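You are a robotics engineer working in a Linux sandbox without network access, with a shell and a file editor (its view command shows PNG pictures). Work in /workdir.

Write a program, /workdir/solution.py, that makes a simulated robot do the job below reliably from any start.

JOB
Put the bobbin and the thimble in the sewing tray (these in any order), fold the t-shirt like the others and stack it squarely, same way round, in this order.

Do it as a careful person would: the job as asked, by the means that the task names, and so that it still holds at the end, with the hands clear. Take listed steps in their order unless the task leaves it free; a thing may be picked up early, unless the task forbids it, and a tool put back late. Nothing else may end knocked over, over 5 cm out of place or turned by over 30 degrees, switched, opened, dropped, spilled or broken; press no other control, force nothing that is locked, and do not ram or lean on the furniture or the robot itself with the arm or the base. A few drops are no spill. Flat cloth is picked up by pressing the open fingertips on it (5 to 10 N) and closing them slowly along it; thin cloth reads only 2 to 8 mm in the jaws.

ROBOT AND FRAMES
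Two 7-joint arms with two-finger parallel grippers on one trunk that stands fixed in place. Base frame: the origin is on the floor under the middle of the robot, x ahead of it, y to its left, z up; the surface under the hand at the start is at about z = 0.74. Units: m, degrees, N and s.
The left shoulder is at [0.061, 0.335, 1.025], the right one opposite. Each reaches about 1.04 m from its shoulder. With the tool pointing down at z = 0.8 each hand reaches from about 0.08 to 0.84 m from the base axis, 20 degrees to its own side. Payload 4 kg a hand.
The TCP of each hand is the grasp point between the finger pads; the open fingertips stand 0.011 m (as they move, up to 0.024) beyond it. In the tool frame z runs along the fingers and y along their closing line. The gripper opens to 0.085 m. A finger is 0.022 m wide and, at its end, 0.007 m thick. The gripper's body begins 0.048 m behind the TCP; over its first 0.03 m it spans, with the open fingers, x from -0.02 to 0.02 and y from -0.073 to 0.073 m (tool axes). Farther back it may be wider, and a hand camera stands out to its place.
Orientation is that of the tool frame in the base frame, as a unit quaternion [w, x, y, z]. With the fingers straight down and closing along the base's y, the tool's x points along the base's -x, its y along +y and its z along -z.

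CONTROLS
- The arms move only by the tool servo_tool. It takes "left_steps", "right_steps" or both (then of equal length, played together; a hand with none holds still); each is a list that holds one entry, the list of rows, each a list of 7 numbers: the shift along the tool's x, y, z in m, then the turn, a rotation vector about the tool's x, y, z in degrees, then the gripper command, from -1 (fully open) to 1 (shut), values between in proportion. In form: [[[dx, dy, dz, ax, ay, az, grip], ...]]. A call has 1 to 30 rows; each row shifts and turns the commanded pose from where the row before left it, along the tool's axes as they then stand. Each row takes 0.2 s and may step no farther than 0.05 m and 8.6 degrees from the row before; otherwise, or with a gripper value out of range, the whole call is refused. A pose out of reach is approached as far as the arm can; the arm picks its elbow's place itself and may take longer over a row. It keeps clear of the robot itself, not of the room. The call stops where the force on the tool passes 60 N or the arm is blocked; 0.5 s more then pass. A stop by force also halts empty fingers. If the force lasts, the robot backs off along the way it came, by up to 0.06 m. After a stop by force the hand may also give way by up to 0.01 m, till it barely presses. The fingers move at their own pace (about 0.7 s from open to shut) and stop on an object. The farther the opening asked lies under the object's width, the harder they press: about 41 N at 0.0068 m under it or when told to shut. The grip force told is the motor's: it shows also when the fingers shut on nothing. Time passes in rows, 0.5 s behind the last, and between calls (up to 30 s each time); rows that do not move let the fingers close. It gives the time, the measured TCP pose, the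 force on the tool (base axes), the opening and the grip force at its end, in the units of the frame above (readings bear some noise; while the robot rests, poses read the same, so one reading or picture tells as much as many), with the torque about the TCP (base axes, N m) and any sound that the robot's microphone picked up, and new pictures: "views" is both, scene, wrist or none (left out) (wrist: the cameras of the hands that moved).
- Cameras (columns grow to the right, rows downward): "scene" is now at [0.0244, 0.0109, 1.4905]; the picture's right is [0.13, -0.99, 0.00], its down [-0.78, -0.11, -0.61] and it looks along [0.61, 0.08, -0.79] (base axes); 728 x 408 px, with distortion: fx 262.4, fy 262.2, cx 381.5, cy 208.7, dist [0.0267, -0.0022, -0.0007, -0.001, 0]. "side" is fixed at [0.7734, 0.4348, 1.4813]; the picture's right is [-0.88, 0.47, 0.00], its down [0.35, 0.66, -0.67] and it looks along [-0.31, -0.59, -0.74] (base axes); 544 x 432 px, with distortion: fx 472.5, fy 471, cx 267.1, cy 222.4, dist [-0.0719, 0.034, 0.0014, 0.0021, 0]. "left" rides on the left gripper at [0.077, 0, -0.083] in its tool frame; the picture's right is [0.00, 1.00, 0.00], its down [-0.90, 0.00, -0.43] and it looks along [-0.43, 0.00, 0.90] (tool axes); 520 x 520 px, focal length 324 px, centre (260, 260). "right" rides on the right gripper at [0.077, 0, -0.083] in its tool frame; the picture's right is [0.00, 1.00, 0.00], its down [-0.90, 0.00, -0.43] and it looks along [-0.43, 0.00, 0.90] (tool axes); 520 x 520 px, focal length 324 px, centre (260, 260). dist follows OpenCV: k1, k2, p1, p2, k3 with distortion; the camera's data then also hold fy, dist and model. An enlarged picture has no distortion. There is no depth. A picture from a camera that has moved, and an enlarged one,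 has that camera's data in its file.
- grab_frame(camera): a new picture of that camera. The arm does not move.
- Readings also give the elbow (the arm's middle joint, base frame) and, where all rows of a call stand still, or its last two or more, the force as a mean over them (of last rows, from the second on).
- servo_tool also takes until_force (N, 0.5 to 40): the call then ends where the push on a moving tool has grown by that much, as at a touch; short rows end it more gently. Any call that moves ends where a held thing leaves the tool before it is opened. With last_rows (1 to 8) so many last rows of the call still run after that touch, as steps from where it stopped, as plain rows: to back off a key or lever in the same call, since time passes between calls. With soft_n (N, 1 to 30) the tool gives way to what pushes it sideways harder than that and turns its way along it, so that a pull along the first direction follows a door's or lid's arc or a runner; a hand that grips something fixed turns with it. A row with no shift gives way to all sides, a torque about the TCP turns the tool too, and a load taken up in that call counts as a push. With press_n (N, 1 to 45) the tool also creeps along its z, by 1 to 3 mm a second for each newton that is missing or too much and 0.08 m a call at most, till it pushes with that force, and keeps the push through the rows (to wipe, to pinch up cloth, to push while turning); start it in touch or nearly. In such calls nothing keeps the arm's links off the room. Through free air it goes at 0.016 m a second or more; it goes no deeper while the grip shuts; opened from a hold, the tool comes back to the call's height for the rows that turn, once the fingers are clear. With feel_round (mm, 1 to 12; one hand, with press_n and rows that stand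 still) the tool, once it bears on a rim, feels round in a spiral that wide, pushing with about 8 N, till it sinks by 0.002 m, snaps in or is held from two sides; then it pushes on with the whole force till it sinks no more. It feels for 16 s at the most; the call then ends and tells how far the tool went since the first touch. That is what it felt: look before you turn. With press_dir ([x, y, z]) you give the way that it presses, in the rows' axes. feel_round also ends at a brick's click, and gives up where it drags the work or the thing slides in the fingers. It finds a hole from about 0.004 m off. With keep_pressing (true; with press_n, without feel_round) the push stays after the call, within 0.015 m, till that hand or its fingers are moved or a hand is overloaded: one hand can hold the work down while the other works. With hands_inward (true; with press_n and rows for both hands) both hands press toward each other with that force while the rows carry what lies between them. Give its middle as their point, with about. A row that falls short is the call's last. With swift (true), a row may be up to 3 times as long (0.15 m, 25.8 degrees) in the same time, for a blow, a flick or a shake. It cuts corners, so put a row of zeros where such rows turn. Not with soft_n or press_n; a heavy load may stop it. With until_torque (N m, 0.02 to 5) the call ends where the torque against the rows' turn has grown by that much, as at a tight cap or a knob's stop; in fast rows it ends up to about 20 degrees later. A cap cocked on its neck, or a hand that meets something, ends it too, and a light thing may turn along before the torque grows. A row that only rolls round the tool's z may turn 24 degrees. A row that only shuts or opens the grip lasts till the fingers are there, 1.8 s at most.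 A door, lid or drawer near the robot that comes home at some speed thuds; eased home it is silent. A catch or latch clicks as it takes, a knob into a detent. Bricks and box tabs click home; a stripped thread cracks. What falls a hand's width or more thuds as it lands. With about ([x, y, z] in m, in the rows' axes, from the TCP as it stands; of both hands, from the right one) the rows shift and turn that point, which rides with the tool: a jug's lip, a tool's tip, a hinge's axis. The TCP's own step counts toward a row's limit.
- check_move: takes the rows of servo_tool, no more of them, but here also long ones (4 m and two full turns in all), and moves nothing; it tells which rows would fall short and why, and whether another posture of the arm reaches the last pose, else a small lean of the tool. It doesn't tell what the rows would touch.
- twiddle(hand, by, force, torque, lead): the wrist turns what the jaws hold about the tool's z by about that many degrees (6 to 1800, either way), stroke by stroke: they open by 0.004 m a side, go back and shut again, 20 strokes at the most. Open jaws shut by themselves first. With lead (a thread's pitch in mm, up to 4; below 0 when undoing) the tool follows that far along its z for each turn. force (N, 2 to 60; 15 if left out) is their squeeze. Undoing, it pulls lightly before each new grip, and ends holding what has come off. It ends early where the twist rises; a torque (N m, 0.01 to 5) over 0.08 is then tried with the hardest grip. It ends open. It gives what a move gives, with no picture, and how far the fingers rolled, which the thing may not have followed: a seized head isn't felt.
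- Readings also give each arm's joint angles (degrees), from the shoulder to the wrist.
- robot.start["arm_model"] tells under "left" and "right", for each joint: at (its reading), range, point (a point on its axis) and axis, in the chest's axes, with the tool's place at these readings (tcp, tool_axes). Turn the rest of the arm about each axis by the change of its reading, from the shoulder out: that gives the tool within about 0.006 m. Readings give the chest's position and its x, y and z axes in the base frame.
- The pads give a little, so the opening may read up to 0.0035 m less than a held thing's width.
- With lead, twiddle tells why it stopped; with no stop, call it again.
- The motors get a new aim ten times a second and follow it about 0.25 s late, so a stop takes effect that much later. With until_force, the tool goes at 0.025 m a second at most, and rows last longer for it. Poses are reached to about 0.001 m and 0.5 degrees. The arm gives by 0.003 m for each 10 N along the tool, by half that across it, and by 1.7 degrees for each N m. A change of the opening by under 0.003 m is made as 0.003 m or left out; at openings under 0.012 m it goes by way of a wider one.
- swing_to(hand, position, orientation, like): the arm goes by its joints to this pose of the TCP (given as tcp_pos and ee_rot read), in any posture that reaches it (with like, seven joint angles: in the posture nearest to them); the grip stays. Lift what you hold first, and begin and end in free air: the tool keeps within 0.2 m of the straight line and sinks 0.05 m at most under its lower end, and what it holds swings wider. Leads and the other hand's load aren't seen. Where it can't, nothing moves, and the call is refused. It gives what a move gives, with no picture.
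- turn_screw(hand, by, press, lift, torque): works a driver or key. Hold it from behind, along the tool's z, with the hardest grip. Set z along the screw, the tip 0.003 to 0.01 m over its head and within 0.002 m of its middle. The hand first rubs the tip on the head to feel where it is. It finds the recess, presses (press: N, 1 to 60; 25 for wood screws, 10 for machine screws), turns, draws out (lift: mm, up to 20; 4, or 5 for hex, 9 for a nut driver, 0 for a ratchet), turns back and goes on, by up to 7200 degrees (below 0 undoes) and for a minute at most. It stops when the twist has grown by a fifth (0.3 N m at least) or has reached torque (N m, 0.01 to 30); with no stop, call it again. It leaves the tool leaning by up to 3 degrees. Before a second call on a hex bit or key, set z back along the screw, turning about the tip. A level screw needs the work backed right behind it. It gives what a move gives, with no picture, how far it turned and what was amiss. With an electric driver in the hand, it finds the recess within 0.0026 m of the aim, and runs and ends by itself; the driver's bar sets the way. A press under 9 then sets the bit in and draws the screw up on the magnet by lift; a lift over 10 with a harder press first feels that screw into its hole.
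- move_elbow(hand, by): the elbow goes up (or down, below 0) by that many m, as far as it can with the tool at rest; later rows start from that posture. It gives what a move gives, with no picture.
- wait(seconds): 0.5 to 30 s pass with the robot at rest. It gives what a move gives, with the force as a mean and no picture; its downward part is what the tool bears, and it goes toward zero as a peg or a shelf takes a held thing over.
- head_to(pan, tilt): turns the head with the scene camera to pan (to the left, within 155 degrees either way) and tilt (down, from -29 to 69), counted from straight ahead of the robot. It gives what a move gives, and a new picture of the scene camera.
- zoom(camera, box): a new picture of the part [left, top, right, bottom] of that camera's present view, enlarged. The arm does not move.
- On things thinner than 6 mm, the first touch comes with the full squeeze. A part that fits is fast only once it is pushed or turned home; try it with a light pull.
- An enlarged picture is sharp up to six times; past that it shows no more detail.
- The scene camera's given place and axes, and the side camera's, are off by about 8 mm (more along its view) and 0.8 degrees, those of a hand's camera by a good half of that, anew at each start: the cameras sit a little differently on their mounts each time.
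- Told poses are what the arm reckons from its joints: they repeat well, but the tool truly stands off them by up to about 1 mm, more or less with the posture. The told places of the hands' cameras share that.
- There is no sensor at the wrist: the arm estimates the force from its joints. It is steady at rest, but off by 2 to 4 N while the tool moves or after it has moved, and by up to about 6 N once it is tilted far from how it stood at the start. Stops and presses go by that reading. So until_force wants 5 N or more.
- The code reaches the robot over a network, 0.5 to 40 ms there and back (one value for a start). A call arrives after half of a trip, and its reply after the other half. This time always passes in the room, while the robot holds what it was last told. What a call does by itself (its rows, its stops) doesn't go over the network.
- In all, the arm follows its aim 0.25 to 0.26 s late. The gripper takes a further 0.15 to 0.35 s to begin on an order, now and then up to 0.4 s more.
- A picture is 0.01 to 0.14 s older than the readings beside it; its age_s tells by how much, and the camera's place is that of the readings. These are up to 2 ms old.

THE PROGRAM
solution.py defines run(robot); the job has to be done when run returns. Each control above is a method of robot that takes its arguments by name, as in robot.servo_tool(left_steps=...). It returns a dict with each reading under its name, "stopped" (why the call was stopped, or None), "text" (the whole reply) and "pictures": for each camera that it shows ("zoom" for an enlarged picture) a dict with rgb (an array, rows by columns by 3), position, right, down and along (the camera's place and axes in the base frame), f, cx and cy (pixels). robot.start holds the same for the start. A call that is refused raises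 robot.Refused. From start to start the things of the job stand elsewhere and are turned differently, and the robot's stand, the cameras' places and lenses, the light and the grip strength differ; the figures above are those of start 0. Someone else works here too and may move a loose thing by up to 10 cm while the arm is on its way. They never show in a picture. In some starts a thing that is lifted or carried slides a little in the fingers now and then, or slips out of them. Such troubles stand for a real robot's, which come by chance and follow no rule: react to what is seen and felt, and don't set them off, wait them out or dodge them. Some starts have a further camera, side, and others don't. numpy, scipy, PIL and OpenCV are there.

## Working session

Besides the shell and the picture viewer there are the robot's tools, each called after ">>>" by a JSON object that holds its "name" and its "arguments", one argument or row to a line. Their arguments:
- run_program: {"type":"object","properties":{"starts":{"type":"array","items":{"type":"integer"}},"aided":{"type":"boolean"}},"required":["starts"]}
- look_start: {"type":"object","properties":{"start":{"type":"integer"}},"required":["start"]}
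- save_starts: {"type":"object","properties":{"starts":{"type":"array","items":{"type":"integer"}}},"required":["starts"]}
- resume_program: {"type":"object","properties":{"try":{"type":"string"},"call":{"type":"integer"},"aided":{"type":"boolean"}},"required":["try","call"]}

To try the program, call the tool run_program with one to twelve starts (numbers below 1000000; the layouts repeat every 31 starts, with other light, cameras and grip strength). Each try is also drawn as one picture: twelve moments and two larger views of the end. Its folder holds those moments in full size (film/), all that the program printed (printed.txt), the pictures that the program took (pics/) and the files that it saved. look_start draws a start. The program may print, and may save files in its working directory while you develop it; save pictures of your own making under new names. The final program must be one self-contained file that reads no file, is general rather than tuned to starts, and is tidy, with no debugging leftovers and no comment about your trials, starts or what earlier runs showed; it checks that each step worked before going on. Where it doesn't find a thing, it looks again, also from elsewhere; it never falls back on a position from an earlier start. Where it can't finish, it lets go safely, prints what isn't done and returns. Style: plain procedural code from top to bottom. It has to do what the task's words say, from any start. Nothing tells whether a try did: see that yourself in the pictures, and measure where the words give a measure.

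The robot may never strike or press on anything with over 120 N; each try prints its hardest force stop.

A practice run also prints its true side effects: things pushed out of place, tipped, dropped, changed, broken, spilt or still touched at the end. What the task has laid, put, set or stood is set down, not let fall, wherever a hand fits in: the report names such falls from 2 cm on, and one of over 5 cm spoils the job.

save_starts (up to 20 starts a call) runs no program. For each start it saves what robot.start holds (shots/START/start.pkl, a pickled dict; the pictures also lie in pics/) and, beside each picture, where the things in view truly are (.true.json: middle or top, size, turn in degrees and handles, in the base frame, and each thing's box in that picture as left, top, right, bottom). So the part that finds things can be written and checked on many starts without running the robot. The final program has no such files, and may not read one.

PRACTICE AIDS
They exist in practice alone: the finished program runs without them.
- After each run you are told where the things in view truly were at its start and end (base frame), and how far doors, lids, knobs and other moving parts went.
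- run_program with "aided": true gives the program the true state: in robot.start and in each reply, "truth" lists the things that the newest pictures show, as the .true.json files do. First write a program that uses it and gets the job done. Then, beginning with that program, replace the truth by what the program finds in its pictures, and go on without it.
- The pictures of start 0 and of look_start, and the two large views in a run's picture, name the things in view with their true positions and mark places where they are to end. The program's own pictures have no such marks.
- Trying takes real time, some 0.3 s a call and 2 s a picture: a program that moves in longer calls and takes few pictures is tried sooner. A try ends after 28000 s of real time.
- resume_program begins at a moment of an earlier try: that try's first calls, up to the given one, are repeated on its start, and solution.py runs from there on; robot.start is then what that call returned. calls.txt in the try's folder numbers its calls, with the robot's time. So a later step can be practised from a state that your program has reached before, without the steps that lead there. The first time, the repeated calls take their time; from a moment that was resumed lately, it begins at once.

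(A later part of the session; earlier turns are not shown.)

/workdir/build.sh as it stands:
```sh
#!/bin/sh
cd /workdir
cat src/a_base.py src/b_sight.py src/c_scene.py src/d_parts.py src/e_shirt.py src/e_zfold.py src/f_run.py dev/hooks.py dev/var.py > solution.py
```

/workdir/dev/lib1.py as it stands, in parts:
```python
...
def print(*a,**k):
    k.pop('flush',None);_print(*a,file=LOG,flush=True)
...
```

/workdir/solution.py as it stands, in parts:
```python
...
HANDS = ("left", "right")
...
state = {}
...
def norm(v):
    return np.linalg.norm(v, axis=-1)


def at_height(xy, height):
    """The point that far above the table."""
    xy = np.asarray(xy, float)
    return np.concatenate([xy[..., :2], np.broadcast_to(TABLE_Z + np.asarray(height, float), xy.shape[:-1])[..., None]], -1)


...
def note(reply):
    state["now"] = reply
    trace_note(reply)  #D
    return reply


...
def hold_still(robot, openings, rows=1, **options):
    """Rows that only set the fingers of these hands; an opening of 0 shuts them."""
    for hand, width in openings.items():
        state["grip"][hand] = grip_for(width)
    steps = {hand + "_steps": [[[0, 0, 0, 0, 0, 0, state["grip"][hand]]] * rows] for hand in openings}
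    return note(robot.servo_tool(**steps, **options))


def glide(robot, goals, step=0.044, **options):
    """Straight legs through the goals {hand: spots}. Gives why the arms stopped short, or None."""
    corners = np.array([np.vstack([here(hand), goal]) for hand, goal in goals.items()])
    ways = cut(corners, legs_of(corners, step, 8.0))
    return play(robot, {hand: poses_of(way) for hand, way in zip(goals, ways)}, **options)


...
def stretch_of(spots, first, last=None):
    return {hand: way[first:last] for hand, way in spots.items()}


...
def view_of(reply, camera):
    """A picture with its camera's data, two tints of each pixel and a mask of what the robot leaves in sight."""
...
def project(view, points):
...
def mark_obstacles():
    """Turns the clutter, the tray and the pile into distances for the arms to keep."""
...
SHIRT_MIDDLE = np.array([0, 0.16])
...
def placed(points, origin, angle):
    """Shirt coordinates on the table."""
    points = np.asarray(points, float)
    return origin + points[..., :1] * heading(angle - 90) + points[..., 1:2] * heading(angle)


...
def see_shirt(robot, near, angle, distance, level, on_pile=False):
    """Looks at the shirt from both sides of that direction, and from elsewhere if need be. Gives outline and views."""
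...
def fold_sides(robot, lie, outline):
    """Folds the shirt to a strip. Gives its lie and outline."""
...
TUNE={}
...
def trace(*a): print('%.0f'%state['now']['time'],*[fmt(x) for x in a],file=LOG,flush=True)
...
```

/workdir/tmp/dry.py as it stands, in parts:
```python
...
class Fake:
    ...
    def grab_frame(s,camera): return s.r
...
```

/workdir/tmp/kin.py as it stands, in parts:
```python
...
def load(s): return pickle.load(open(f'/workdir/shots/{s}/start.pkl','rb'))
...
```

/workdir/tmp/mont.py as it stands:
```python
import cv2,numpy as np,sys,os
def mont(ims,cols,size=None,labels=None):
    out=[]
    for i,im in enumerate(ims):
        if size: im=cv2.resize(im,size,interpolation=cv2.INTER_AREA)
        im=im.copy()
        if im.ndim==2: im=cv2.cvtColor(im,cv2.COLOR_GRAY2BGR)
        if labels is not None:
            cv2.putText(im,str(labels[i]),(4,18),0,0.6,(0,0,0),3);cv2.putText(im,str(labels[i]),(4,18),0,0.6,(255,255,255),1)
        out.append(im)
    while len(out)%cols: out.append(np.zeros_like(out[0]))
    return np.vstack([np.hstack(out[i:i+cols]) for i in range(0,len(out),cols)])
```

View /workdir/tmp/b.png

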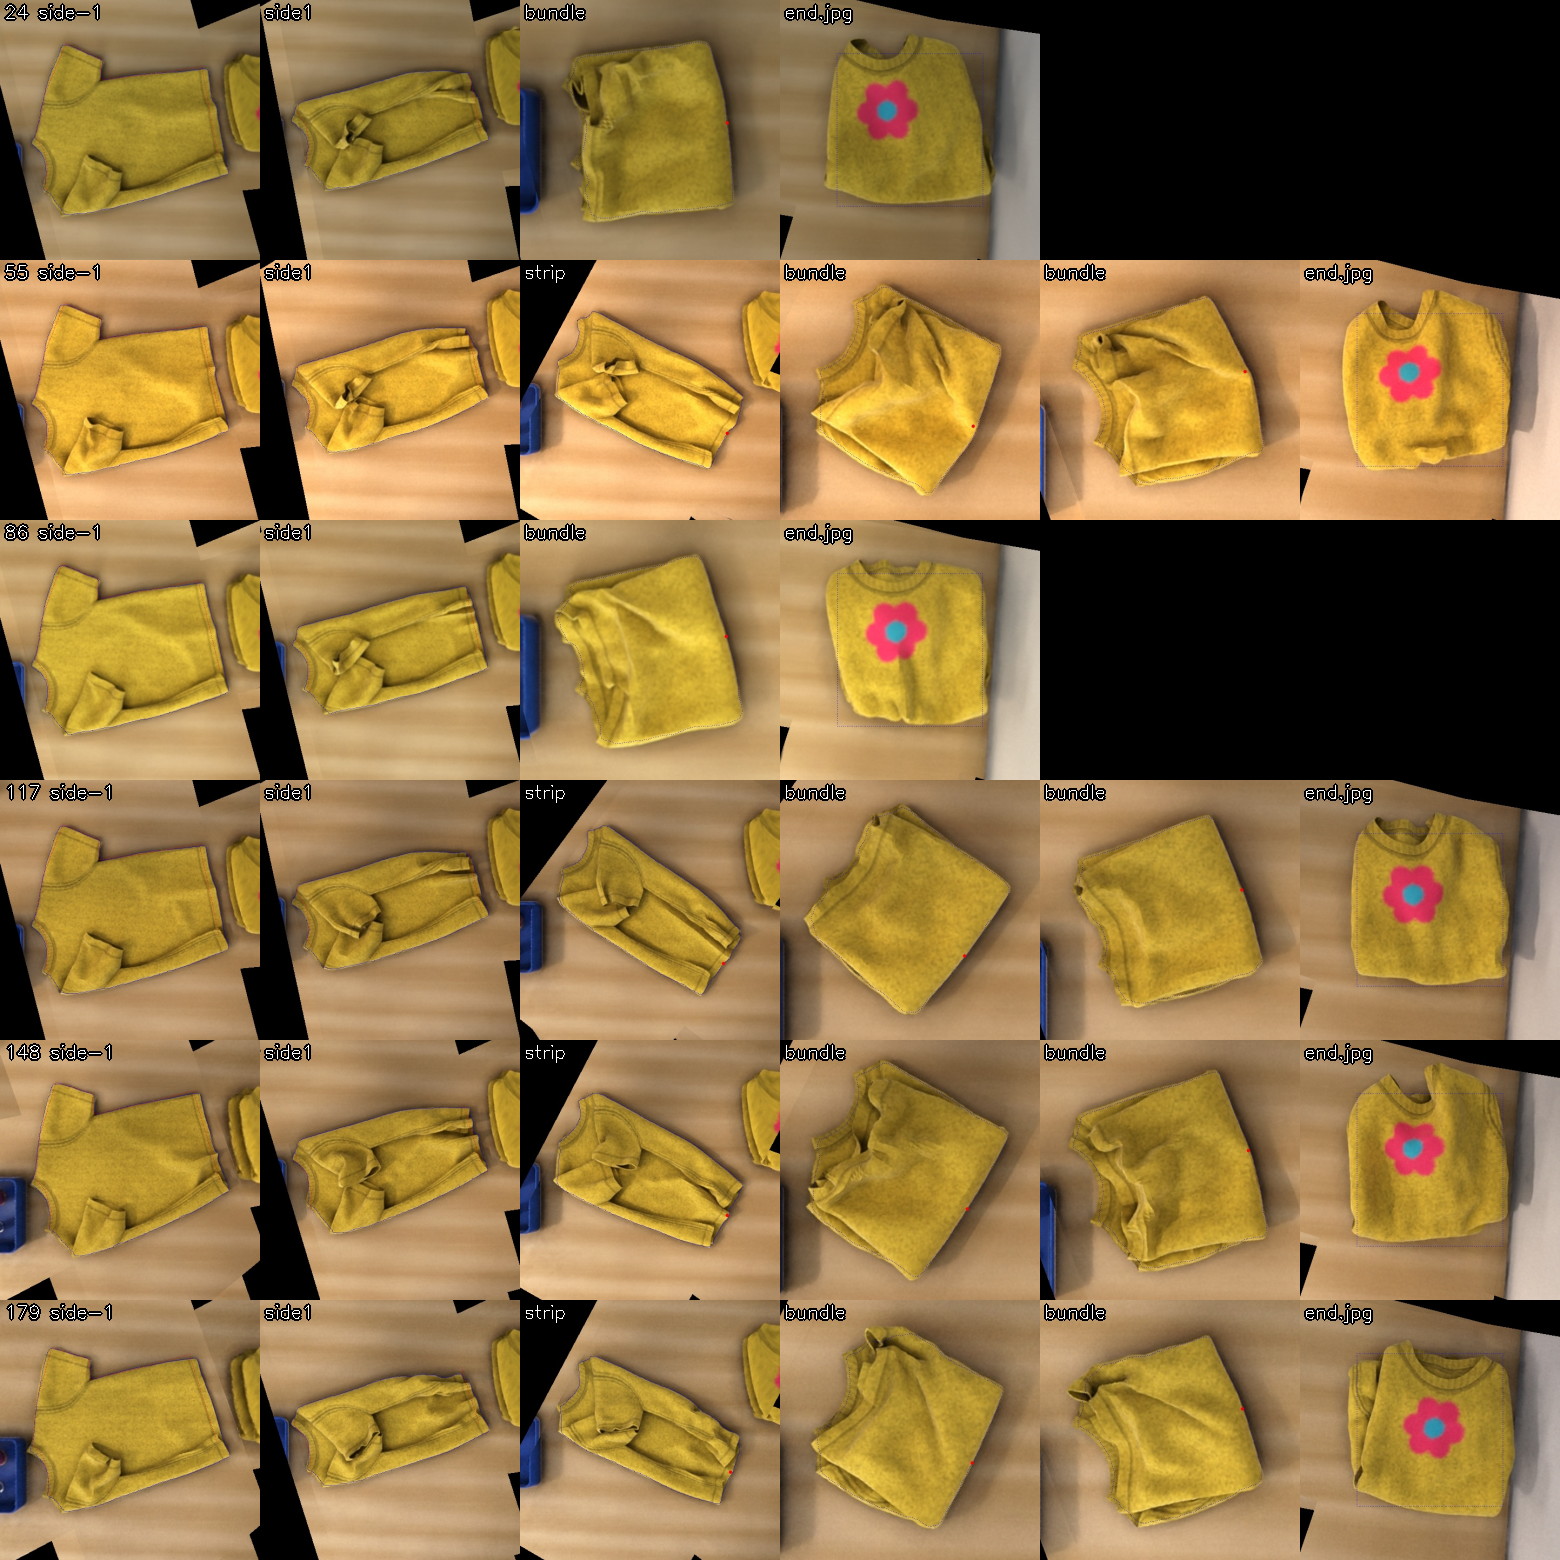

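View /workdir/tmp/a.png

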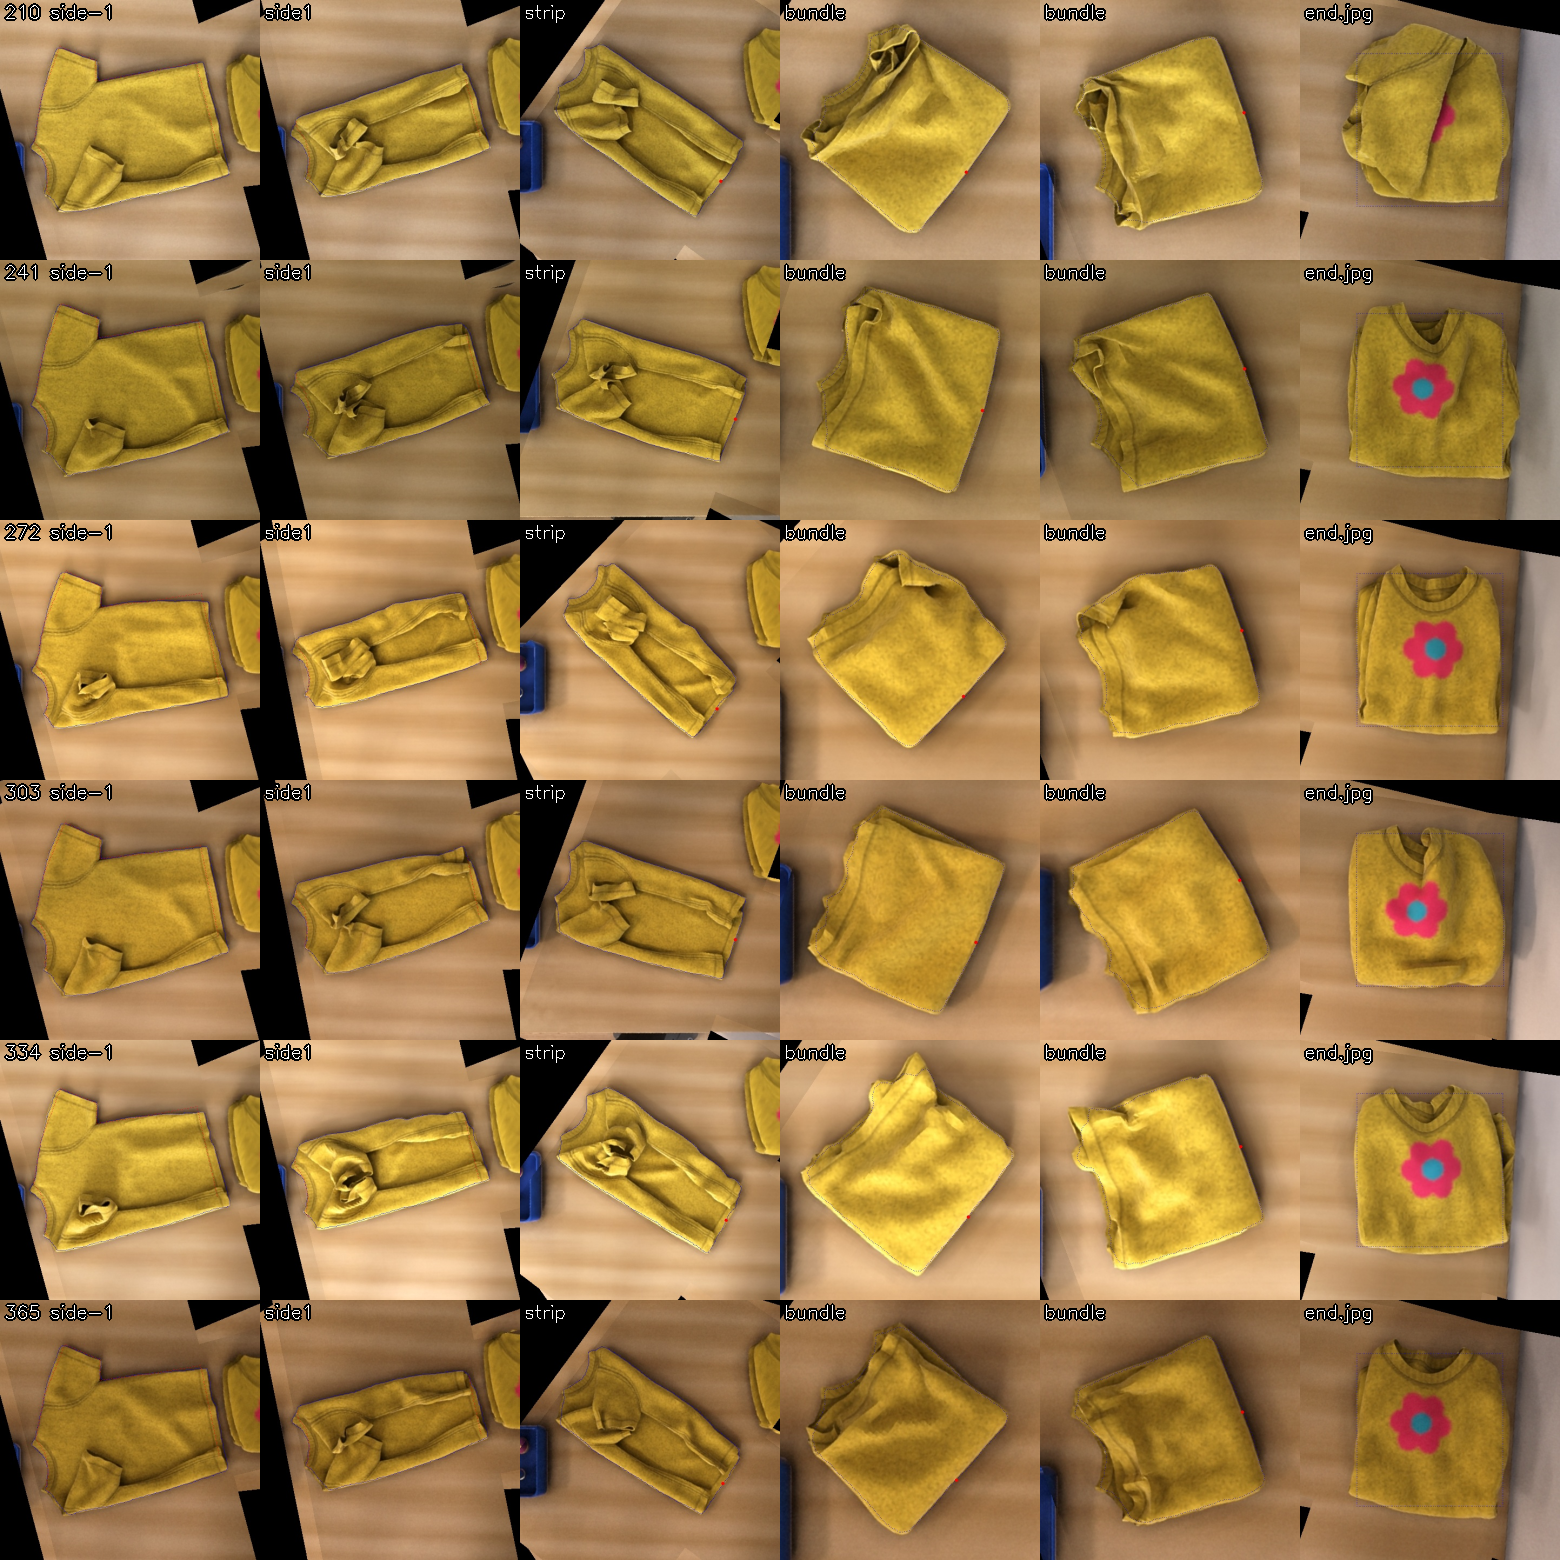

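```bash
cd /workdir && for s in 24 55 86 117 148 179 210 241 272 303 334 365; do echo "== $s"; grep -E "lies|route side|pinch|route hem|scooped" runs/036_start$s/log.txt | cut -c1-170 | sed 's/real [0-9]*//' ; done | awk '{ if ($2=="pinch") printf "%s:%s ", $3, $(NF-1); else print }' | head -70; sed -n '/route lay/,+2p;/route side/,+2p' runs/036_start24/log.txt; cat tmp/t42.py
```

```text
== 24
93 set [  0.51    0.092   0.753 179.885  -0.114   0.344] stopped in row 8 (left hand): the force on the tool changed by as much as was asked; the commanded pose now lies 
113 set [  0.456   0.092   0.752 179.885   0.     -0.   ] stopped in row 8 (left hand): the force on the tool changed by as much as was asked; the commanded pose now lies
120 lies (0.7526 [ 0.56  -0.311] 104.7 0.02456 0.02196 0.005218)
left:0.0017 right:0.002 214 route side 10.71 {'left': 1, 'right': 0}  (67.68 10.68)
left:0.0028 right:0.0031 256 route hem 11.83 {'left': 1, 'right': 0}  (244.7 284.7)
left:0.0031 right:0.0039 331 scooped 0.0048 [   0.505   -0.116    0.762 -174.148   -6.473   53.461]
== 55
94 set [  0.509   0.089   0.753 180.     -0.344   0.229] stopped in row 8 (left hand): the force on the tool changed by as much as was asked; the commanded pose now lies 
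116 set [  0.456   0.089   0.75  180.458   0.229   0.116] stopped in row 8 (left hand): the force on the tool changed by as much as was asked; the commanded pose now lies
122 lies (0.6916 [ 0.565 -0.311] 104.8 0.02576 0.02094 -0.0001484)
left:0.0019 right:0.0028 216 route side 9.673 {'left': 1, 'right': 0}  (68.64 11.64)
left:0.0031 right:0.0037 345 route hem 5.665 {'left': 0, 'right': 0}  (242.9 242.9)
left:0.0031 right:0.0043 445 scooped 0.004 [   0.567   -0.133    0.763 -163.223  -15.876   52.659]
== 86
92 set [  0.509   0.088   0.753 180.      0.115  -0.229] stopped in row 8 (left hand): the force on the tool changed by as much as was asked; the commanded pose now lies 
113 set [  0.455   0.088   0.749 180.229   0.115   0.   ] stopped in row 8 (left hand): the force on the tool changed by as much as was asked; the commanded pose now lies
121 lies (0.6771 [ 0.565 -0.312] 105.2 0.02575 0.02085 0.0002888)
left:0.0015 right:0.0025 218 route side 9.1 {'left': 1, 'right': 0}  (70.59 13.59)
left:0.0027 right:0.0035 276 route hem 10.29 {'left': 1, 'right': 0}  (244.7 284.7)
left:0.0035 right:0.0045 355 scooped 0.004 [   0.515   -0.12     0.761 -167.838  -11.581   53.764]
== 117
95 set [  0.508   0.089   0.753 180.115   0.     -0.115] stopped in row 8 (left hand): the force on the tool changed by as much as was asked; the commanded pose now lies 
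121 lies (0.6863 [ 0.566 -0.312] 104.8 0.02576 0.02093 -0.0001486)
left:0.0016 right:0.0024 215 route side 9.852 {'left': 1, 'right': 0}  (69.39 12.39)
left:0.0027 right:0.0032 345 route hem 10.2 {'left': 1, 'right': 0}  (195.1 235.1)
left:0.0036 right:0.004 466 scooped 0.0044 [   0.586   -0.129    0.763 -161.552  -17.405   52.174]
== 148
94 set [  0.508   0.091   0.753 179.771   0.114  -0.115] stopped in row 8 (left hand): the force on the tool changed by as much as was asked; the commanded pose now lies 
116 set [  0.455   0.091   0.749 180.229   0.343   0.23 ] stopped in row 8 (left hand): the force on the tool changed by as much as was asked; the commanded pose now lies
123 lies (0.7164 [ 0.578 -0.305] 110.2 0.02434 0.01738 0.00484)
left:0.0017 right:0.0023 221 route side 7.464 {'left': 0, 'right': 0}  (-18.34 16.66)
left:0.0023 right:0.0036 347 route hem 8.463 {'left': 1, 'right': 0}  (203.2 243.2)
left:0.0033 right:0.0043 462 scooped 0.004 [   0.568   -0.126    0.763 -162.105  -16.903   52.34 ]
== 179
95 set [  0.508   0.09    0.753 180.      0.229   0.115] stopped in row 8 (left hand): the force on the tool changed by as much as was asked; the commanded pose now lies 
115 set [  0.455   0.091   0.749 180.229   0.228   0.344] stopped in row 8 (left hand): the force on the tool changed by as much as was asked; the commanded pose now lies
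122 lies (0.7139 [ 0.578 -0.305] 110.2 0.02434 0.01738 0.004408)
left:0.0013 left:0.0019 right:0.0026 218 route side 7.206 {'left': 0, 'right': 0}  (-17.43 17.57)
left:0.0029 right:0.0035 346 route hem 10.58 {'left': 0, 'right': 0}  (243 243)
left:0.0026 right:0.0026 458 scooped 0.0048 [   0.573   -0.137    0.763 -162.492  -16.549   52.452]
== 210
97 set [  0.51    0.091   0.757 179.885  -0.229   0.344] stopped in row 8 (left hand): the force on the tool changed by as much as was asked; the commanded pose now lies 
123 set [  0.457   0.091   0.748 180.      0.115   0.115] stopped in row 8 (left hand): the force on the tool changed by as much as was asked; the commanded pose now lies
130 lies (0.6479 [ 0.566 -0.311] 105.3 0.02674 0.02182 0.002091)
left:0.002 right:0.0024 224 route side 8.859 {'left': 1, 'right': 0}  (70.93 13.93)
left:0.0032 right:0.0024 346 route hem 8.961 {'left': 1, 'right': 0}  (194.9 234.9)
left:0.0036 right:0.0032 470 scooped 0.0044 [   0.59    -0.123    0.763 -162.986  -16.094   52.593]
== 241
94 set [  0.508   0.091   0.753 180.      0.      0.   ] stopped in row 8 (left hand): the force on the tool changed by as much as was asked; the commanded pose now lies 
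116 set [  0.455   0.091   0.749 180.      0.115   0.115] stopped in row 8 (left hand): the force on the tool changed by as much as was asked; the commanded pose now lies
122 lies (0.7203 [ 0.566 -0.313] 105.3 0.02293 0.02484 0.0006548)
left:0.0015 right:0.0025 218 route side 8.964 {'left': 1, 'right': 0}  (70.46 13.46)
left:0.0028 right:0.0031 336 route hem 7.148 {'left': 0, 'right': 0}  (251.8 251.8)
left:0.0031 right:0.0043 441 scooped 0.004 [   0.523   -0.114    0.763 -162.306  -16.723   52.4  ]
== 272
114 set [  0.456   0.089   0.751 179.885   0.      0.229] stopped in row 8 (left hand): the force on the tool changed by as much as was asked; the commanded pose now lies
120 lies (0.7372 [ 0.564 -0.311] 104.7 0.02376 0.01895 0.002295)
left:0 left:0.0022 right:0.0029 220 route side 10.04 {'left': 1, 'right': 0}  (68.1 11.1)
left:0.0029 right:0.0032 352 route hem 8.587 {'left': 1, 'right': 0}  (187.7 227.7)
left:0.004 right:0.004 479 scooped 0.0061 [   0.603   -0.136    0.762 -164.45   -14.745   52.987]
== 303
98 set [  0.511   0.089   0.752 180.     -0.115   0.229] stopped in row 8 (left hand): the force on the tool changed by as much as was asked; the commanded pose now lies 
117 set [  0.457   0.089   0.749 180.229   0.      0.   ] stopped in row 8 (left hand): the force on the tool changed by as much as was asked; the commanded pose now lies
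123 lies (0.7471 [ 0.56  -0.311] 104.8 0.02476 0.01994 0.006011)
left:0.0015 right:0.0024 217 route side 10.01 {'left': 1, 'right': 0}  (68.08 11.08)
left:0.0029 right:0.0033 338 route hem 6.319 {'left': 1, 'right': 0}  (212.6 252.6)
left:0.004 right:0.0029 460 scooped 0.004 [   0.515   -0.12     0.763 -154.836  -23.391   49.781]
== 334
94 set [  0.51    0.088   0.753 179.656  -0.344  -0.228] stopped in row 8 (left hand): the force on the tool changed by as much as was asked; the commanded pose now lies 
137 route lay 6.558 {'left': 0, 'right': 0} real 171 None
137     left (-0,1,1) (-0,0,0) (-0,-0,-0) (-0,-1,-1) (22,-1,-2) (41,1,-6) (44,27,5) (42,20,-3) (46,-9,10) (47,-3,2) (48,-1,0) (48,-7,-2) (48,-20,-5) (48,-37,-9) (47,-35,-15) (47,-31,-14) (44,-27,-13)
137     right (-328,-0,-2) (-328,0,-1) (-326,1,1) (-327,5,4) (-290,0,3) (-251,-3,3) (-249,27,8) (-250,24,3) (-254,-19,-6) (-255,-5,-1) (-255,-2,0) (-255,-7,-1) (-255,-20,-5) (-255,-37,-10) (-255,-43,-11) (-255,-40,-11) (-256,-32,-10)
214 route side 10.71 {'left': 1, 'right': 0} real 407 (67.68 10.68)
214     left (157,9,-0) (158,5,-2) (158,5,-2) (158,5,-2) (158,6,-3) (158,5,4) (158,17,9) (158,38,10) (158,39,10) (157,36,9) (156,37,8)
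214     right (-79,-0,1) (-79,-0,0) (-79,-0,0) (-79,-0,0) (-79,-0,0) (-79,6,2) (-79,19,6) (-79,18,10) (-78,17,16) (-78,17,15) (-79,26,13)
import sys; sys.path.insert(0,'/workdir/tmp')
from mont import *
import glob,re
runs=[r for n in sys.argv[1].split(',') for r in sorted(glob.glob(f'/workdir/runs/{n}_*'),key=lambda r:int(r.split('start')[-1]))]
hd=lambda a:np.array([np.cos(np.radians(a)),np.sin(np.radians(a))])
ims=[];lab=[]
for r in runs:
  L=open(r+'/log.txt').read()
  for m in re.finditer(r"route side (\S+) \{'left': (\d), 'right': (\d)\} real \d+ \((\S+) (\S+)\)\n\d+ +left (.*)\n\d+ +right (.*)\n(?:.*\n)*?\d+ side(-?1) \(\(\[([^\]]*)\] (\S+)\)",L):
    side=int(m[8]);a=float(m[10]);f=glob.glob(f'{r}/side{side}_*.jpg')[0];im=cv2.imread(f)
    im=cv2.warpAffine(im,cv2.getRotationMatrix2D((240,240),-a,1),(480,480))
    im=im[50:430,110:370] 
    inward=-side*hd(a-90);t=[]
    for b,k in((m[4],m[6]),(m[5],m[7])):
      K=np.array(eval('['+k.replace(' ',',')+']'),float);t.append('b%.0f l%.0f>%.0f/%.0f'%(np.degrees(np.arccos(-hd(float(b))@inward)),-K[1 if k is m[6] else 3,1:]@inward,-K[7,1:]@inward,K[7,1:]@hd(a)))
    im=np.ascontiguousarray(im)
    for y,s in((372,t[1]),(40,t[0])): cv2.putText(im,s,(4,y),0,0.6,(0,0,0),3);cv2.putText(im,s,(4,y),0,0.6,(255,255,255),1)
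    ims.append(im);lab.append('%s s%d a%.0f'%(r.split('start')[-1],side,a))
cv2.imwrite('/workdir/tmp/a.png',mont(ims,7,None,lab))
```

```bash
cd /workdir && cat dev/exp.py bx.sh; cat src/b_sight.py; ls runs/036_start24 | head -40; sed -n '60,125p' runs/036_start24/calls.txt | cut -c1-110
```

```text
def resumed(robot, runs):
    run = runs[min(runs, key=lambda t: abs(t - robot.start['time']))]
    L = open('/workdir/runs/%s/log.txt' % run).read()
    state.update(pickle.load(open('/workdir/runs/%s/state.pkl' % run, 'rb'))[0])
    state['grip'] = {h: -1.0 for h in HANDS}; note(robot.start); mark_obstacles()
    state['robot'] = robot; state['t0'] = time.time(); state['n'] = 0
    _ = ('side', 'scene') if os.path.exists('/workdir/runs/%s/pics/000_side.png' % run) else ('scene',)
    TUNE.update(XT); trace('TUNE', run, TUNE)
    import re
    m = [x for x in re.findall(r'(\d+) (?:flat|side-1|side1|strip|bundle) \(+\[([^\]]*)\] (\S+?)\)', L) if float(x[0]) < robot.start['time'] + 2][-1]
    return np.array(m[1].split(), float), float(m[2])


def plan_hem(lie, length, outline):
    up = heading(lie[1])
    bite = bite_at(outline, lie[0], lie[1] + 180, T("w2", 0.03))
    across, along = unplaced(bite[0], *lie)
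    start, end = bite[0], placed((across, length - T("short", 0.033) - along), *lie)
    yaw, lean = bite[1] + 90, -T("hlean", 35) * up
    keys = taking_keys(bite, True, up, 0.008)[:2]
    keys += [key(start + (end - start) * share, height * T("hh", 1), yaw, (3, 15, 30), part * lean)
             for share, height, part in ((0.2, 0.068, 0), (0.5, 0.11, 0.3), (0.82, 0.08, 0.8), (1, 0.026, 1))]
    return plan({"right": [(0, keys + leaving_keys(keys[-1], 0.02 * up))]}), {"right": [bite]}


def run(robot):
    try:
        lie = resumed(robot, RUNS)
        outline, views = see_shirt(robot, placed(SHIRT_MIDDLE, *lie), lie[1], 0.4, 0.006)
        lie, length, _ = squared_up(outline, lie)
        route, bites = plan_hem(lie, length, outline)
        trace_route("hem", route, bites)
        spots = take_cloth(robot, route, bites, 7)
        for k in (2, 3, 4, 5):
            carry(robot, stretch_of(spots, k, k + 1), 0.025)
            v = view_of(robot.grab_frame(camera='scene') | {q: state['now'][q] for q in ('left_joint angles', 'right_joint angles')}, 'scene'); u = project(v, at_height(placed((0, 0.15), *lie), 0.04))
            cv2.imwrite('m%d.jpg' % k, robot.zoom(camera='scene', box=[int(u[0] - 60), int(u[1] - 60), int(u[0] + 60), int(u[1] + 60)])['pictures']['zoom']['rgb'][..., ::-1])
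        let_go(robot, ["right"], stretch_of(spots, 6))
        lie, length, outline = see_folded(robot, (placed((0, length - 0.17), *lie), lie[1]), 0.17)
        if T("stack", 1):
            stack(robot, lie, length, outline)
            smooth(robot)
            trace_end(robot)
    except Exception: trace(traceback.format_exc()); print("EXC")
RUNS={309.6:'029_start13',309.7:'029_start1',290.5:'029_start18',274.0:'029_start0'}
#!/bin/sh
cd /workdir
./build.sh; cat dev/exp.py >> solution.py; echo "XT=$1" >> solution.py


# ---------------------------------------------------------------- cameras

WOOD = np.array([0.35, 0.24])        # the table's yellow and red tint, to which each camera is balanced


def view_of(reply, camera):
    """A picture with its camera's data, two tints of each pixel and a mask of what the robot leaves in sight."""
    shot = reply["pictures"][camera]
    logs = np.log(cv2.GaussianBlur(shot["rgb"].astype(np.float32), (0, 0), 0.8) + 8)
    tints = np.stack([logs[..., 1] - logs[..., 2], logs[..., 0] - logs[..., 1]], -1)
    view = {"camera": camera, "rgb": shot["rgb"], "position": np.array(shot["position"], float),
            "axes": np.array([shot["right"], shot["down"], shot["along"]], float).T,
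            "lens": np.array([[shot["f"], 0, shot["cx"]], [0, shot.get("fy", shot["f"]), shot["cy"]], [0, 0, 1]], float),
            "dist": np.array(shot.get("dist", np.zeros(5)), float), "bright": logs[..., 1].copy()}
    clear = np.ones(logs.shape[:2], np.uint8)
    if camera in HANDS:
        clear[305:, :150] = clear[305:, 360:] = clear[475:] = 0
    for hand in set(HANDS) - {camera}:
        joints = np.array(reply[hand + "_joint angles"], float)
        middles = np.vstack([balls(hand, joints), chain(hand, joints)[0][:2]])
        depths = (middles - view["position"]) @ view["axes"][:, 2]
        for pixel, depth, radius in zip(project(view, middles), depths, np.r_[np.maximum(RADII, 0.04), 0.06, 0.06]):
            if depth > 0.08:
                cv2.circle(clear, tuple(int(p) for p in pixel), int(shot["f"] * (radius + 0.012) / depth), 0, -1)
    woody = tints[(clear > 0) & (abs(tints - WOOD) < [0.24, 0.2]).all(-1) & (tints.sum(-1) > 0.33)]
    casts = state["casts"].setdefault(camera, [])
    if len(woody) > 5000:
        casts.append(np.median(woody, 0) - WOOD)
    yellow, red = np.moveaxis(tints - (np.median(casts, 0) if casts else 0), -1, 0).astype(np.float32)
    warmth, bright = yellow + red, view["bright"]
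    around = cv2.medianBlur((np.clip(warmth, 0, 1) * 255).astype(np.uint8), 41) / 255
    grey = warmth < np.where(around > 0.1, np.minimum(0.6 * around, 0.36), 0.36)
    glare = (logs[..., 0] > np.log(250)) & (logs[..., 2] < np.log(240)) & (yellow > 0.08) & (yellow < 0.57) & ~grey
    wood = glare | (abs(yellow - WOOD[0]) < 0.22) & (abs(red - WOOD[1]) < 0.17) & (warmth > 0.33)
    cloth = ndimage.binary_dilation(yellow > 0.72, iterations=5, mask=yellow > 0.58).astype(np.uint8)
    cloth = ndimage.binary_fill_holes(cv2.morphologyEx(cloth, cv2.MORPH_CLOSE, np.ones((7, 7))))
    lit = bright > np.median(bright[wood | cloth]) - 0.62
    kinds = {"cloth": cloth, "blue": (yellow < -0.35) & (red < 0), "pink": (red - yellow > 0.36) & (red > 0.2),
             "metal": grey & lit & (yellow > -0.2) & (red < 0.22), "bare": wood & lit}
    low = (kinds["bare"] | cloth).astype(np.uint8)
    kinds["low"] = cv2.erode(cv2.morphologyEx(low, cv2.MORPH_CLOSE, np.ones((4, 4))), np.ones((7, 7)))
    for name, layer in {"yellow": yellow, "red": red, "bright": bright, **kinds}.items():
        view[name] = np.where(clear > 0, layer, np.nan).astype(np.float32)
    return view


def placement(view, mount=None):
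    """The camera's place and axes, put right by what is known of its mount."""
    mount = state["mount"].get(view["camera"], np.zeros(6)) if mount is None else mount
    return view["position"] + view["axes"] @ mount[:3], view["axes"] @ turn(mount[3:])


def project(view, points):
    position, axes = placement(view)
    local = (np.asarray(points, float) - position) @ axes
    x, y = np.moveaxis(np.clip(local[..., :2] / np.maximum(local[..., 2:], 1e-3), -2.5, 2.5), -1, 0)
    k1, k2, p1, p2, k3 = view["dist"]
    r = x * x + y * y
    bent = np.stack([x * k + 2 * p1 * x * y + p2 * (r + 2 * x * x), y * k + p1 * (r + 2 * y * y) + 2 * p2 * x * y], -1)
    return bent * np.diag(view["lens"])[:2] + view["lens"][:2, 2]


def sight_lines(view, pixels):
    """Unit directions through the pixels, in the camera's own axes."""
    flat = cv2.undistortPoints(np.asarray(pixels, float).reshape(-1, 1, 2), view["lens"], view["dist"])[:, 0]
    lines = np.c_[flat, np.ones(len(flat))]
    return lines / norm(lines)[:, None]


def on_level(view, pixels, height):
    """Where the sight lines through the pixels meet the level that far above the table."""
    position, axes = placement(view)
    lines = sight_lines(view, pixels) @ axes.T
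    return (position + lines * ((TABLE_Z + height - position[2]) / np.minimum(lines[:, 2], -1e-3))[:, None])[:, :2]


def sample(view, layer, points):
    """One layer of the view at the pixels that show these points (rows, columns, 3); NaN where none does."""
    pixels = project(view, points).astype(np.float32)
    return cv2.remap(view[layer], pixels[..., 0], pixels[..., 1], cv2.INTER_LINEAR, borderValue=np.nan)


def behind(view, points, height, level):
    """Where the view's sight lines through the points at that height meet the other level."""
    eye = placement(view)[0]
    return eye[:2] + (points - eye[:2]) * (eye[2] - TABLE_Z - level) / (eye[2] - TABLE_Z - height)


def agreed(views, kind, points, unseen=0.0):
    """How far all the views that show each point agree that it is of this kind, from 0 to 1."""
    return np.nan_to_num(np.fmin.reduce([sample(view, kind, points) for view in views]), nan=unseen)


def grid_round(centre, half, cell):
    steps = np.arange(-half, half + cell / 2, cell)
    return np.asarray(centre)[:2] + np.stack(np.meshgrid(steps, steps, indexing="ij"), -1)


def viewpoint(target, distance, yaw, slant):
    """The spot from which a hand's camera has the target in the part of its picture that the fingers leave free.
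    The line of sight slants as a lean does."""
    lean = slant - 11 * heading(yaw)
    sight = np.array([-0.077, 0, 0.083 + TIP]) - distance * np.array([-0.19, 0, 0.98])
    return np.array([*(at_height(target, 0.0) + tool_axes(yaw, lean) @ sight), yaw, *lean])


def look(robot, target, distance, yaw=None, slant=(0.0, 0.0), hand=None):
    """A list with a hand's picture of the target, as nearly as asked as is safe, or an empty one. The picture's
    columns run along the yaw."""
    hand = hand or state["eye"]
    other = HANDS[1 - HANDS.index(hand)]
    middle = middle_yaw(hand, target)
    yaws = [middle, middle + 60] if yaw is None else [middle + wrap(yaw - middle, 180), middle + wrap(yaw - middle + 90, 180) * 0.5]
    options = []
    for yaw, size, way in [(yaws[0], 0, 0)] + list(itertools.product(yaws, (8, 16, 26, 38), range(0, 360, 45))):
        where = viewpoint(target, distance, yaw, np.asarray(slant) + size * heading(middle + 180 + way))
        joints = {hand: elbow_up(hand, where), other: state["rest"][other][1]}
        margin = safety({hand: where[None, None]}, joints)[0].min()
        options.append((size + 14 * (yaw != yaws[0]) + 10 * max(1.5 - margin, 0) + UNSAFE * (margin < 0), where, joints[hand]))
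        if options[-1][0] == size < 20:
            break
    cost, where, joints = min(options, key=lambda option: option[0])
    if cost >= UNSAFE:
        return []
    travel(robot, {hand: (where, joints)})
    return [view_of(hold_still(robot, {hand: 0.085}, views="wrist"), hand)]


def calibrate(views):
    """Finds how the cameras truly sit on their mounts, so that the sight lines to the same marks meet."""
    sift, marks = cv2.SIFT_create(1500, contrastThreshold=0.012), []
    for view in views:
        grey = cv2.cvtColor(view["rgb"], cv2.COLOR_RGB2GRAY)
        points, looks = sift.detectAndCompute(cv2.GaussianBlur(grey, (0, 0), 0.7), np.isfinite(view["bright"]).astype(np.uint8))
        marks.append((sight_lines(view, np.array([p.pt for p in points]) - 0.25), looks))
    pairs = []
    for i in range(len(views)):
        for j in range(i):
            found = cv2.BFMatcher().knnMatch(marks[i][1], marks[j][1], k=2)
            a, b = np.array([(m.queryIdx, m.trainIdx) for m, n in found if m.distance < 0.8 * n.distance] + [(0, 0)]).T
            pairs.append([views[i], marks[i][0][a], views[j], marks[j][0][b]])
    cameras = sorted({view["camera"] for view in views})
    doubt = np.array([0.005] * 3 + [0.008] * 3)

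    def meeting(mounts, one, a, two, b):
        mounts = dict(zip(cameras, mounts.reshape(-1, 6) * doubt))
        (p, first), (q, second) = placement(one, mounts[one["camera"]]), placement(two, mounts[two["camera"]])
        a, b = a @ first.T, b @ second.T
        across = np.cross(a, b)
        size = np.maximum(norm(across), 1e-6)
        return across @ (q - p) / size, p[2] + a[:, 2] * (np.cross(q - p, b) * across).sum(1) / size ** 2 - TABLE_Z

    mounts = np.zeros(6 * len(cameras))
    for limit in (0.02, 0.005, 0.002):
        kept = []
        for one, a, two, b in pairs:
            gap, height = meeting(mounts, one, a, two, b)
            good = (abs(gap) < limit) & (height > -0.005 - limit) & (height < 0.12)
            kept.append((one, a[good], two, b[good]))
        mounts = least_squares(lambda m: np.concatenate([meeting(m, *pair)[0] * 4 / limit for pair in kept] + [m]),
                               mounts, loss="soft_l1").x
    state["mount"].update(zip(cameras, mounts.reshape(-1, 6) * doubt))
bundleH_4.jpg
bundle_4.jpg
calls.txt
end.jpg
endH.jpg
film
film.png
heapH_1.jpg
heap_1.jpg
joints.txt
log.txt
map.jpg
pics
pre.jpg
preH.jpg
printed.txt
side-1H_2.jpg
side-1_2.jpg
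side1H_3.jpg
side1_3.jpg
solution.py
state.pkl
60 136.6 s servo_tool
61 154.4 s swing_to
62 161.9 s swing_to
63 163.6 s servo_tool
64 165.1 s servo_tool
65 166.0 s servo_tool
66 167.5 s servo_tool
67 169.0 s servo_tool
68 169.9 s servo_tool
69 171.4 s servo_tool
70 175.9 s servo_tool
71 179.9 s wait
72 185.2 s servo_tool
73 188.2 s servo_tool
74 189.3 s servo_tool
75 191.0 s servo_tool
76 192.3 s servo_tool
77 198.2 s swing_to
78 208.8 s swing_to
79 210.1 s servo_tool
80 210.9 s swing_to
81 213.2 s swing_to
82 213.9 s servo_tool
83 218.2 s swing_to
84 222.3 s swing_to
85 223.6 s swing_to
86 225.3 s servo_tool
87 226.6 s servo_tool
88 227.5 s servo_tool
89 228.8 s servo_tool
90 230.3 s servo_tool
91 231.2 s servo_tool
92 232.7 s servo_tool
93 236.4 s servo_tool
94 237.7 s servo_tool
95 239.6 s servo_tool
96 240.9 s servo_tool
97 246.2 s swing_to
98 250.3 s swing_to
99 251.6 s servo_tool
100 252.4 s swing_to
101 254.9 s swing_to
102 255.6 s servo_tool
103 269.3 s swing_to
104 273.6 s swing_to
105 275.3 s swing_to
106 276.8 s swing_to
107 278.1 s swing_to
108 279.6 s servo_tool
109 281.1 s servo_tool
110 282.0 s servo_tool
111 283.5 s servo_tool
112 285.0 s servo_tool
113 285.9 s servo_tool
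114 291.4 s servo_tool
115 295.0 s servo_tool
116 296.1 s servo_tool
117 297.9 s servo_tool
118 299.2 s servo_tool
119 303.2 s swing_to
120 306.6 s swing_to
121 312.8 s swing_to
122 314.1 s servo_tool
123 314.9 s swing_to
124 317.6 s swing_to
125 318.3 s servo_tool
```

```bash
cd /workdir && ls runs/036_start*/pics/000_side.png; cat > dev/exp.py <<'EOF'
def resumed(robot):
    import re,glob
    f = robot.start['pictures']['scene']['f'] if 'scene' in robot.start['pictures'] else None
    best = None
    for d in glob.glob('/workdir/runs/%s_start*' % XT.get('run', '036')):
        for l in open(d + '/joints.txt'):
            if abs(float(l.split()[0]) - robot.start['time']) < 0.11:
                q = np.array(re.findall(r'\[([^\]]*)\]', l)[0].split(), float)
                e = abs(q - robot.start['left_joint angles']).max() + abs(np.array(re.findall(r'\[([^\]]*)\]', l)[3].split(), float) - robot.start['right_joint angles']).max() + abs(float(l.split()[0]) - robot.start['time']) * 10
                if not best or e < best[0]: best = e, d
    d = best[1]
    L = open(d + '/log.txt').read()
    state.update(pickle.load(open(d + '/state.pkl', 'rb'))[0])
    state['grip'] = {h: -1.0 for h in HANDS}; note(robot.start); mark_obstacles()
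    state['robot'] = robot; state['t0'] = time.time(); state['n'] = 0
    state['cams'] = {c: pickle.load(open(p, 'rb')) for c in () for p in ()}
    state['hasside'] = os.path.exists(d + '/pics/000_side.png')
    TUNE.update(XT); trace('TUNE', d, best[0], TUNE)
    m = [x for x in re.findall(r'(\d+) (?:flat|side-1|side1|strip|bundle) \(+\[([^\]]*)\] (\S+?)\)', L) if float(x[0]) < robot.start['time'] + 2]
    return (np.array(m[-1][1].split(), float), float(m[-1][2])) if m else None


def snap(robot, centre, half=0.2):
    state['k'] = state.get('k', 0) + 1
    for cam in (['side'] if state['hasside'] else []) + ['scene']:
        if cam not in state['cams']:
            state['cams'][cam] = view_of(robot.grab_frame(camera=cam) | {q: state['now'][q] for q in ('left_joint angles', 'right_joint angles')}, cam)
        v = state['cams'][cam]; c = at_height(centre, 0.03); u = project(v, c); h = half * v['lens'][0, 0] / norm(c - v['position'])
        H, W = v['rgb'].shape[:2]; h = min(h, H / 2 - 1); u = np.clip(u, [h, h], [W - h, H - h])
        cv2.imwrite('m%s%02d.jpg' % (cam, state['k']), robot.zoom(camera=cam, box=[int(u[0] - h), int(u[1] - h), int(u[0] + h), int(u[1] + h)])['pictures']['zoom']['rgb'][..., ::-1])


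def filming(robot, centre, half):
    global carry, let_go
    plain = carry
    def carry(robot, goals, step=0.03):
        snap(robot, centre, half)
        for k in range(len(next(iter(goals.values())))):
            ok = plain(robot, stretch_of(goals, k, k + 1), step); snap(robot, centre, half)
        return ok
    def let_go(robot, hands, onward=None, width=0.02):
        hold_still(robot, {hand: width for hand in hands}); snap(robot, centre, half)
        for k in range(len(next(iter(onward.values())))):
            glide(robot, stretch_of(onward, k, k + 1), 0.025); snap(robot, centre, half)
        hold_still(robot, {hand: 0.06 for hand in hands})

exec(open('/workdir/dev/xrun.py').read())
EOF
cat > dev/xrun.py <<'EOF'
def run(robot):
    try:
        lie = resumed(robot)
        outline, views = see_shirt(robot, placed(SHIRT_MIDDLE + (0.05, 0), *lie), lie[1], 0.4, 0.004)
        filming(robot, placed((0.07, 0.17), *lie), 0.2)
        fold_sides(robot, lie, outline)
    except Exception: trace(traceback.format_exc()); print("EXC")
EOF
sed -i "s#^exec(open.*##" dev/exp.py; cat > bx.sh <<'EOF'
#!/bin/sh
cd /workdir
./build.sh; cat dev/exp.py dev/xrun.py >> solution.py; echo "XT=$1" >> solution.py
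EOF
./bx.sh "{}"; for s in 55 86 117 148; do grep -n "side-1" runs/036_start$s/log.txt | cut -c1-20; sed -n 80,88p runs/036_start$s/calls.txt | tr '\n' ';'; done
```

```text
runs/036_start117/pics/000_side.png
runs/036_start148/pics/000_side.png
runs/036_start179/pics/000_side.png
runs/036_start210/pics/000_side.png
runs/036_start24/pics/000_side.png
runs/036_start241/pics/000_side.png
runs/036_start272/pics/000_side.png
runs/036_start303/pics/000_side.png
runs/036_start334/pics/000_side.png
runs/036_start365/pics/000_side.png
runs/036_start55/pics/000_side.png
runs/036_start86/pics/000_side.png
29:216 side-1 (([ 0.
80 213.4 s swing_to;81 215.6 s swing_to;82 216.3 s servo_tool;83 227.5 s swing_to;84 231.6 s swing_to;85 232.9 s swing_to;86 234.4 s servo_tool;87 235.7 s servo_tool;88 236.6 s servo_tool;29:218 side-1 (([ 0.
80 217.9 s servo_tool;81 228.9 s swing_to;82 232.9 s swing_to;83 234.4 s swing_to;84 236.1 s servo_tool;85 237.5 s servo_tool;86 238.4 s servo_tool;87 239.9 s servo_tool;88 241.4 s servo_tool;29:215 side-1 (([ 0.
80 212.2 s swing_to;81 214.5 s swing_to;82 215.2 s servo_tool;83 226.5 s swing_to;84 230.6 s swing_to;85 231.9 s swing_to;86 233.4 s servo_tool;87 234.7 s servo_tool;88 235.6 s servo_tool;29:221 side-1 (([ 0.
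80 210.7 s swing_to;81 220.0 s swing_to;82 220.7 s servo_tool;83 228.2 s swing_to;84 233.0 s swing_to;85 235.1 s swing_to;86 236.6 s servo_tool;87 238.0 s servo_tool;88 238.9 s servo_tool;
```

>>> {"name": "resume_program", "arguments": {
  "try": "036_start24",
  "call": 82
}}

```text
start 24: the program ran to its end; ended at 283 s after 51 calls; force stops 0; side effects: none; picture: runs/037_start24/film.png
truly, at the start (base frame, m): bobbin middle [0.526, -0.02, 0.759], turned 74.0 degrees; tee tray top [0.482, 0.09, 0.744], turned 0.0 degrees; thimble middle [0.277, -0.133, 0.751], turned -174.0 degrees; baby t-shirt middle [0.555, -0.17, 0.763], its own corners (two of the hem, then the upper outer ends) [[0.618, -0.208, 0.775], [0.469, -0.236, 0.742], [0.524, -0.078, 0.741], [0.634, -0.188, 0.767]], the middle of its top edge [0.628, -0.203, 0.742], 25% lying open; sewing tray middle [0.482, 0.09, 0.754], turned 0.0 degrees; reel divider middle [0.443, 0.24, 0.771], turned 0.0 degrees; end cheek middle [0.405, 0.225, 0.771], turned 0.0 degrees; reel divider middle [0.481, 0.24, 0.771], turned 0.0 degrees; end cheek middle [0.519, 0.225, 0.771], turned 0.0 degrees; reel divider middle [0.367, 0.24, 0.771], turned 0.0 degrees; reel divider middle [0.557, 0.24, 0.771], turned 0.0 degrees; upright holder middle [0.462, 0.24, 0.747], turned 0.0 degrees; folded baby t-shirt middle [0.621, -0.421, 0.77], turned -85.0 degrees; folded baby t-shirt middle [0.631, -0.414, 0.75], turned -88.0 degrees
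truly, at the end (base frame, m): bobbin middle [0.51, 0.091, 0.763], turned 102.0 degrees; tee tray top [0.482, 0.09, 0.744], turned 0.0 degrees; thimble middle [0.456, 0.092, 0.755], turned -97.0 degrees; baby t-shirt middle [0.531, -0.148, 0.747], its own corners (two of the hem, then the upper outer ends) [[0.621, -0.3, 0.757], [0.529, -0.326, 0.754], [0.501, -0.085, 0.76], [0.522, -0.055, 0.768]], the middle of its top edge [0.504, 0.0, 0.742], 59% lying open; reel rod middle [0.4, 0.428, 0.764], turned -180.0 degrees; guide bar middle [0.336, 0.425, 0.764], turned -180.0 degrees; rod knob middle [0.367, 0.425, 0.759], turned -180.0 degrees; rod holder middle [0.367, 0.425, 0.752], turned -90.0 degrees; dispenser board middle [0.531, 0.425, 0.75], turned -90.0 degrees; reel divider middle [0.367, 0.24, 0.771], turned 0.0 degrees; reel divider middle [0.443, 0.24, 0.771], turned 0.0 degrees; end cheek middle [0.405, 0.225, 0.771], turned 0.0 degrees; reel divider middle [0.481, 0.24, 0.771], turned 0.0 degrees; upright holder middle [0.462, 0.24, 0.747], turned 0.0 degrees; sewing tray middle [0.482, 0.09, 0.754], turned 0.0 degrees; end cheek middle [0.519, 0.225, 0.771], turned 0.0 degrees
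```

```bash
cd /workdir && cat > tmp/f.py <<'EOF'
import sys; sys.path.insert(0,'/workdir/tmp')
from mont import *
import glob
fs=[f for p in sys.argv[1].split(',') for f in sorted(glob.glob('/workdir/runs/'+p+'.jpg'))];sz=int(sys.argv[2])
cv2.imwrite('/workdir/tmp/a.png',mont([cv2.resize(cv2.imread(f),(sz,sz),interpolation=cv2.INTER_AREA) for f in fs],int(sys.argv[3]),None,[f.split('/')[-2][:3]+' '+f.split('/')[-1][:-4] for f in fs]))
EOF
python3 tmp/f.py '037*/mside*,037*/side1_*' 380 5; cat runs/037*/log.txt | cut -c1-200
```

```text
214 TUNE /workdir/runs/036_start24 0.9 {}
222 route side 10.15 {'left': 1, 'right': 0} real 9 (67.7 10.7)
222     left (157,9,-0) (158,5,-2) (158,5,-2) (158,5,-2) (158,6,-2) (158,5,4) (158,17,9) (158,38,10) (158,38,10) (157,35,10) (156,37,9)
222     right (-259,-0,1) (-259,-0,0) (-259,-0,0) (-259,-0,0) (-259,-0,0) (-259,5,2) (-259,15,6) (-259,18,10) (-259,17,16) (-259,17,15) (-259,25,13)
243 pinch left [  0.714  -0.04    0.743 157.605   4.994  -1.923] 0.0028 39.9
251 pinch right [   0.673   -0.289    0.742 -259.45     0.338   -0.132] 0.0039 12.9
252 carry None (0.0028 0.0039)
254 carry None (0.0028 0.0039)
255 carry None (0.0028 0.0039)
256 carry None (0.0028 0.0039)
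258 carry None (0.0028 0.0039)
283 side1 (([ 0.572 -0.312] 100.7) [[-0.079 -0.087 -0.094 -0.101 -0.107 -0.11  -0.108] [ 0.072  0.08   0.083  0.077  0.072  0.068  0.064]]) top None
283    relief [ 2. 14. 22. 28.]
```

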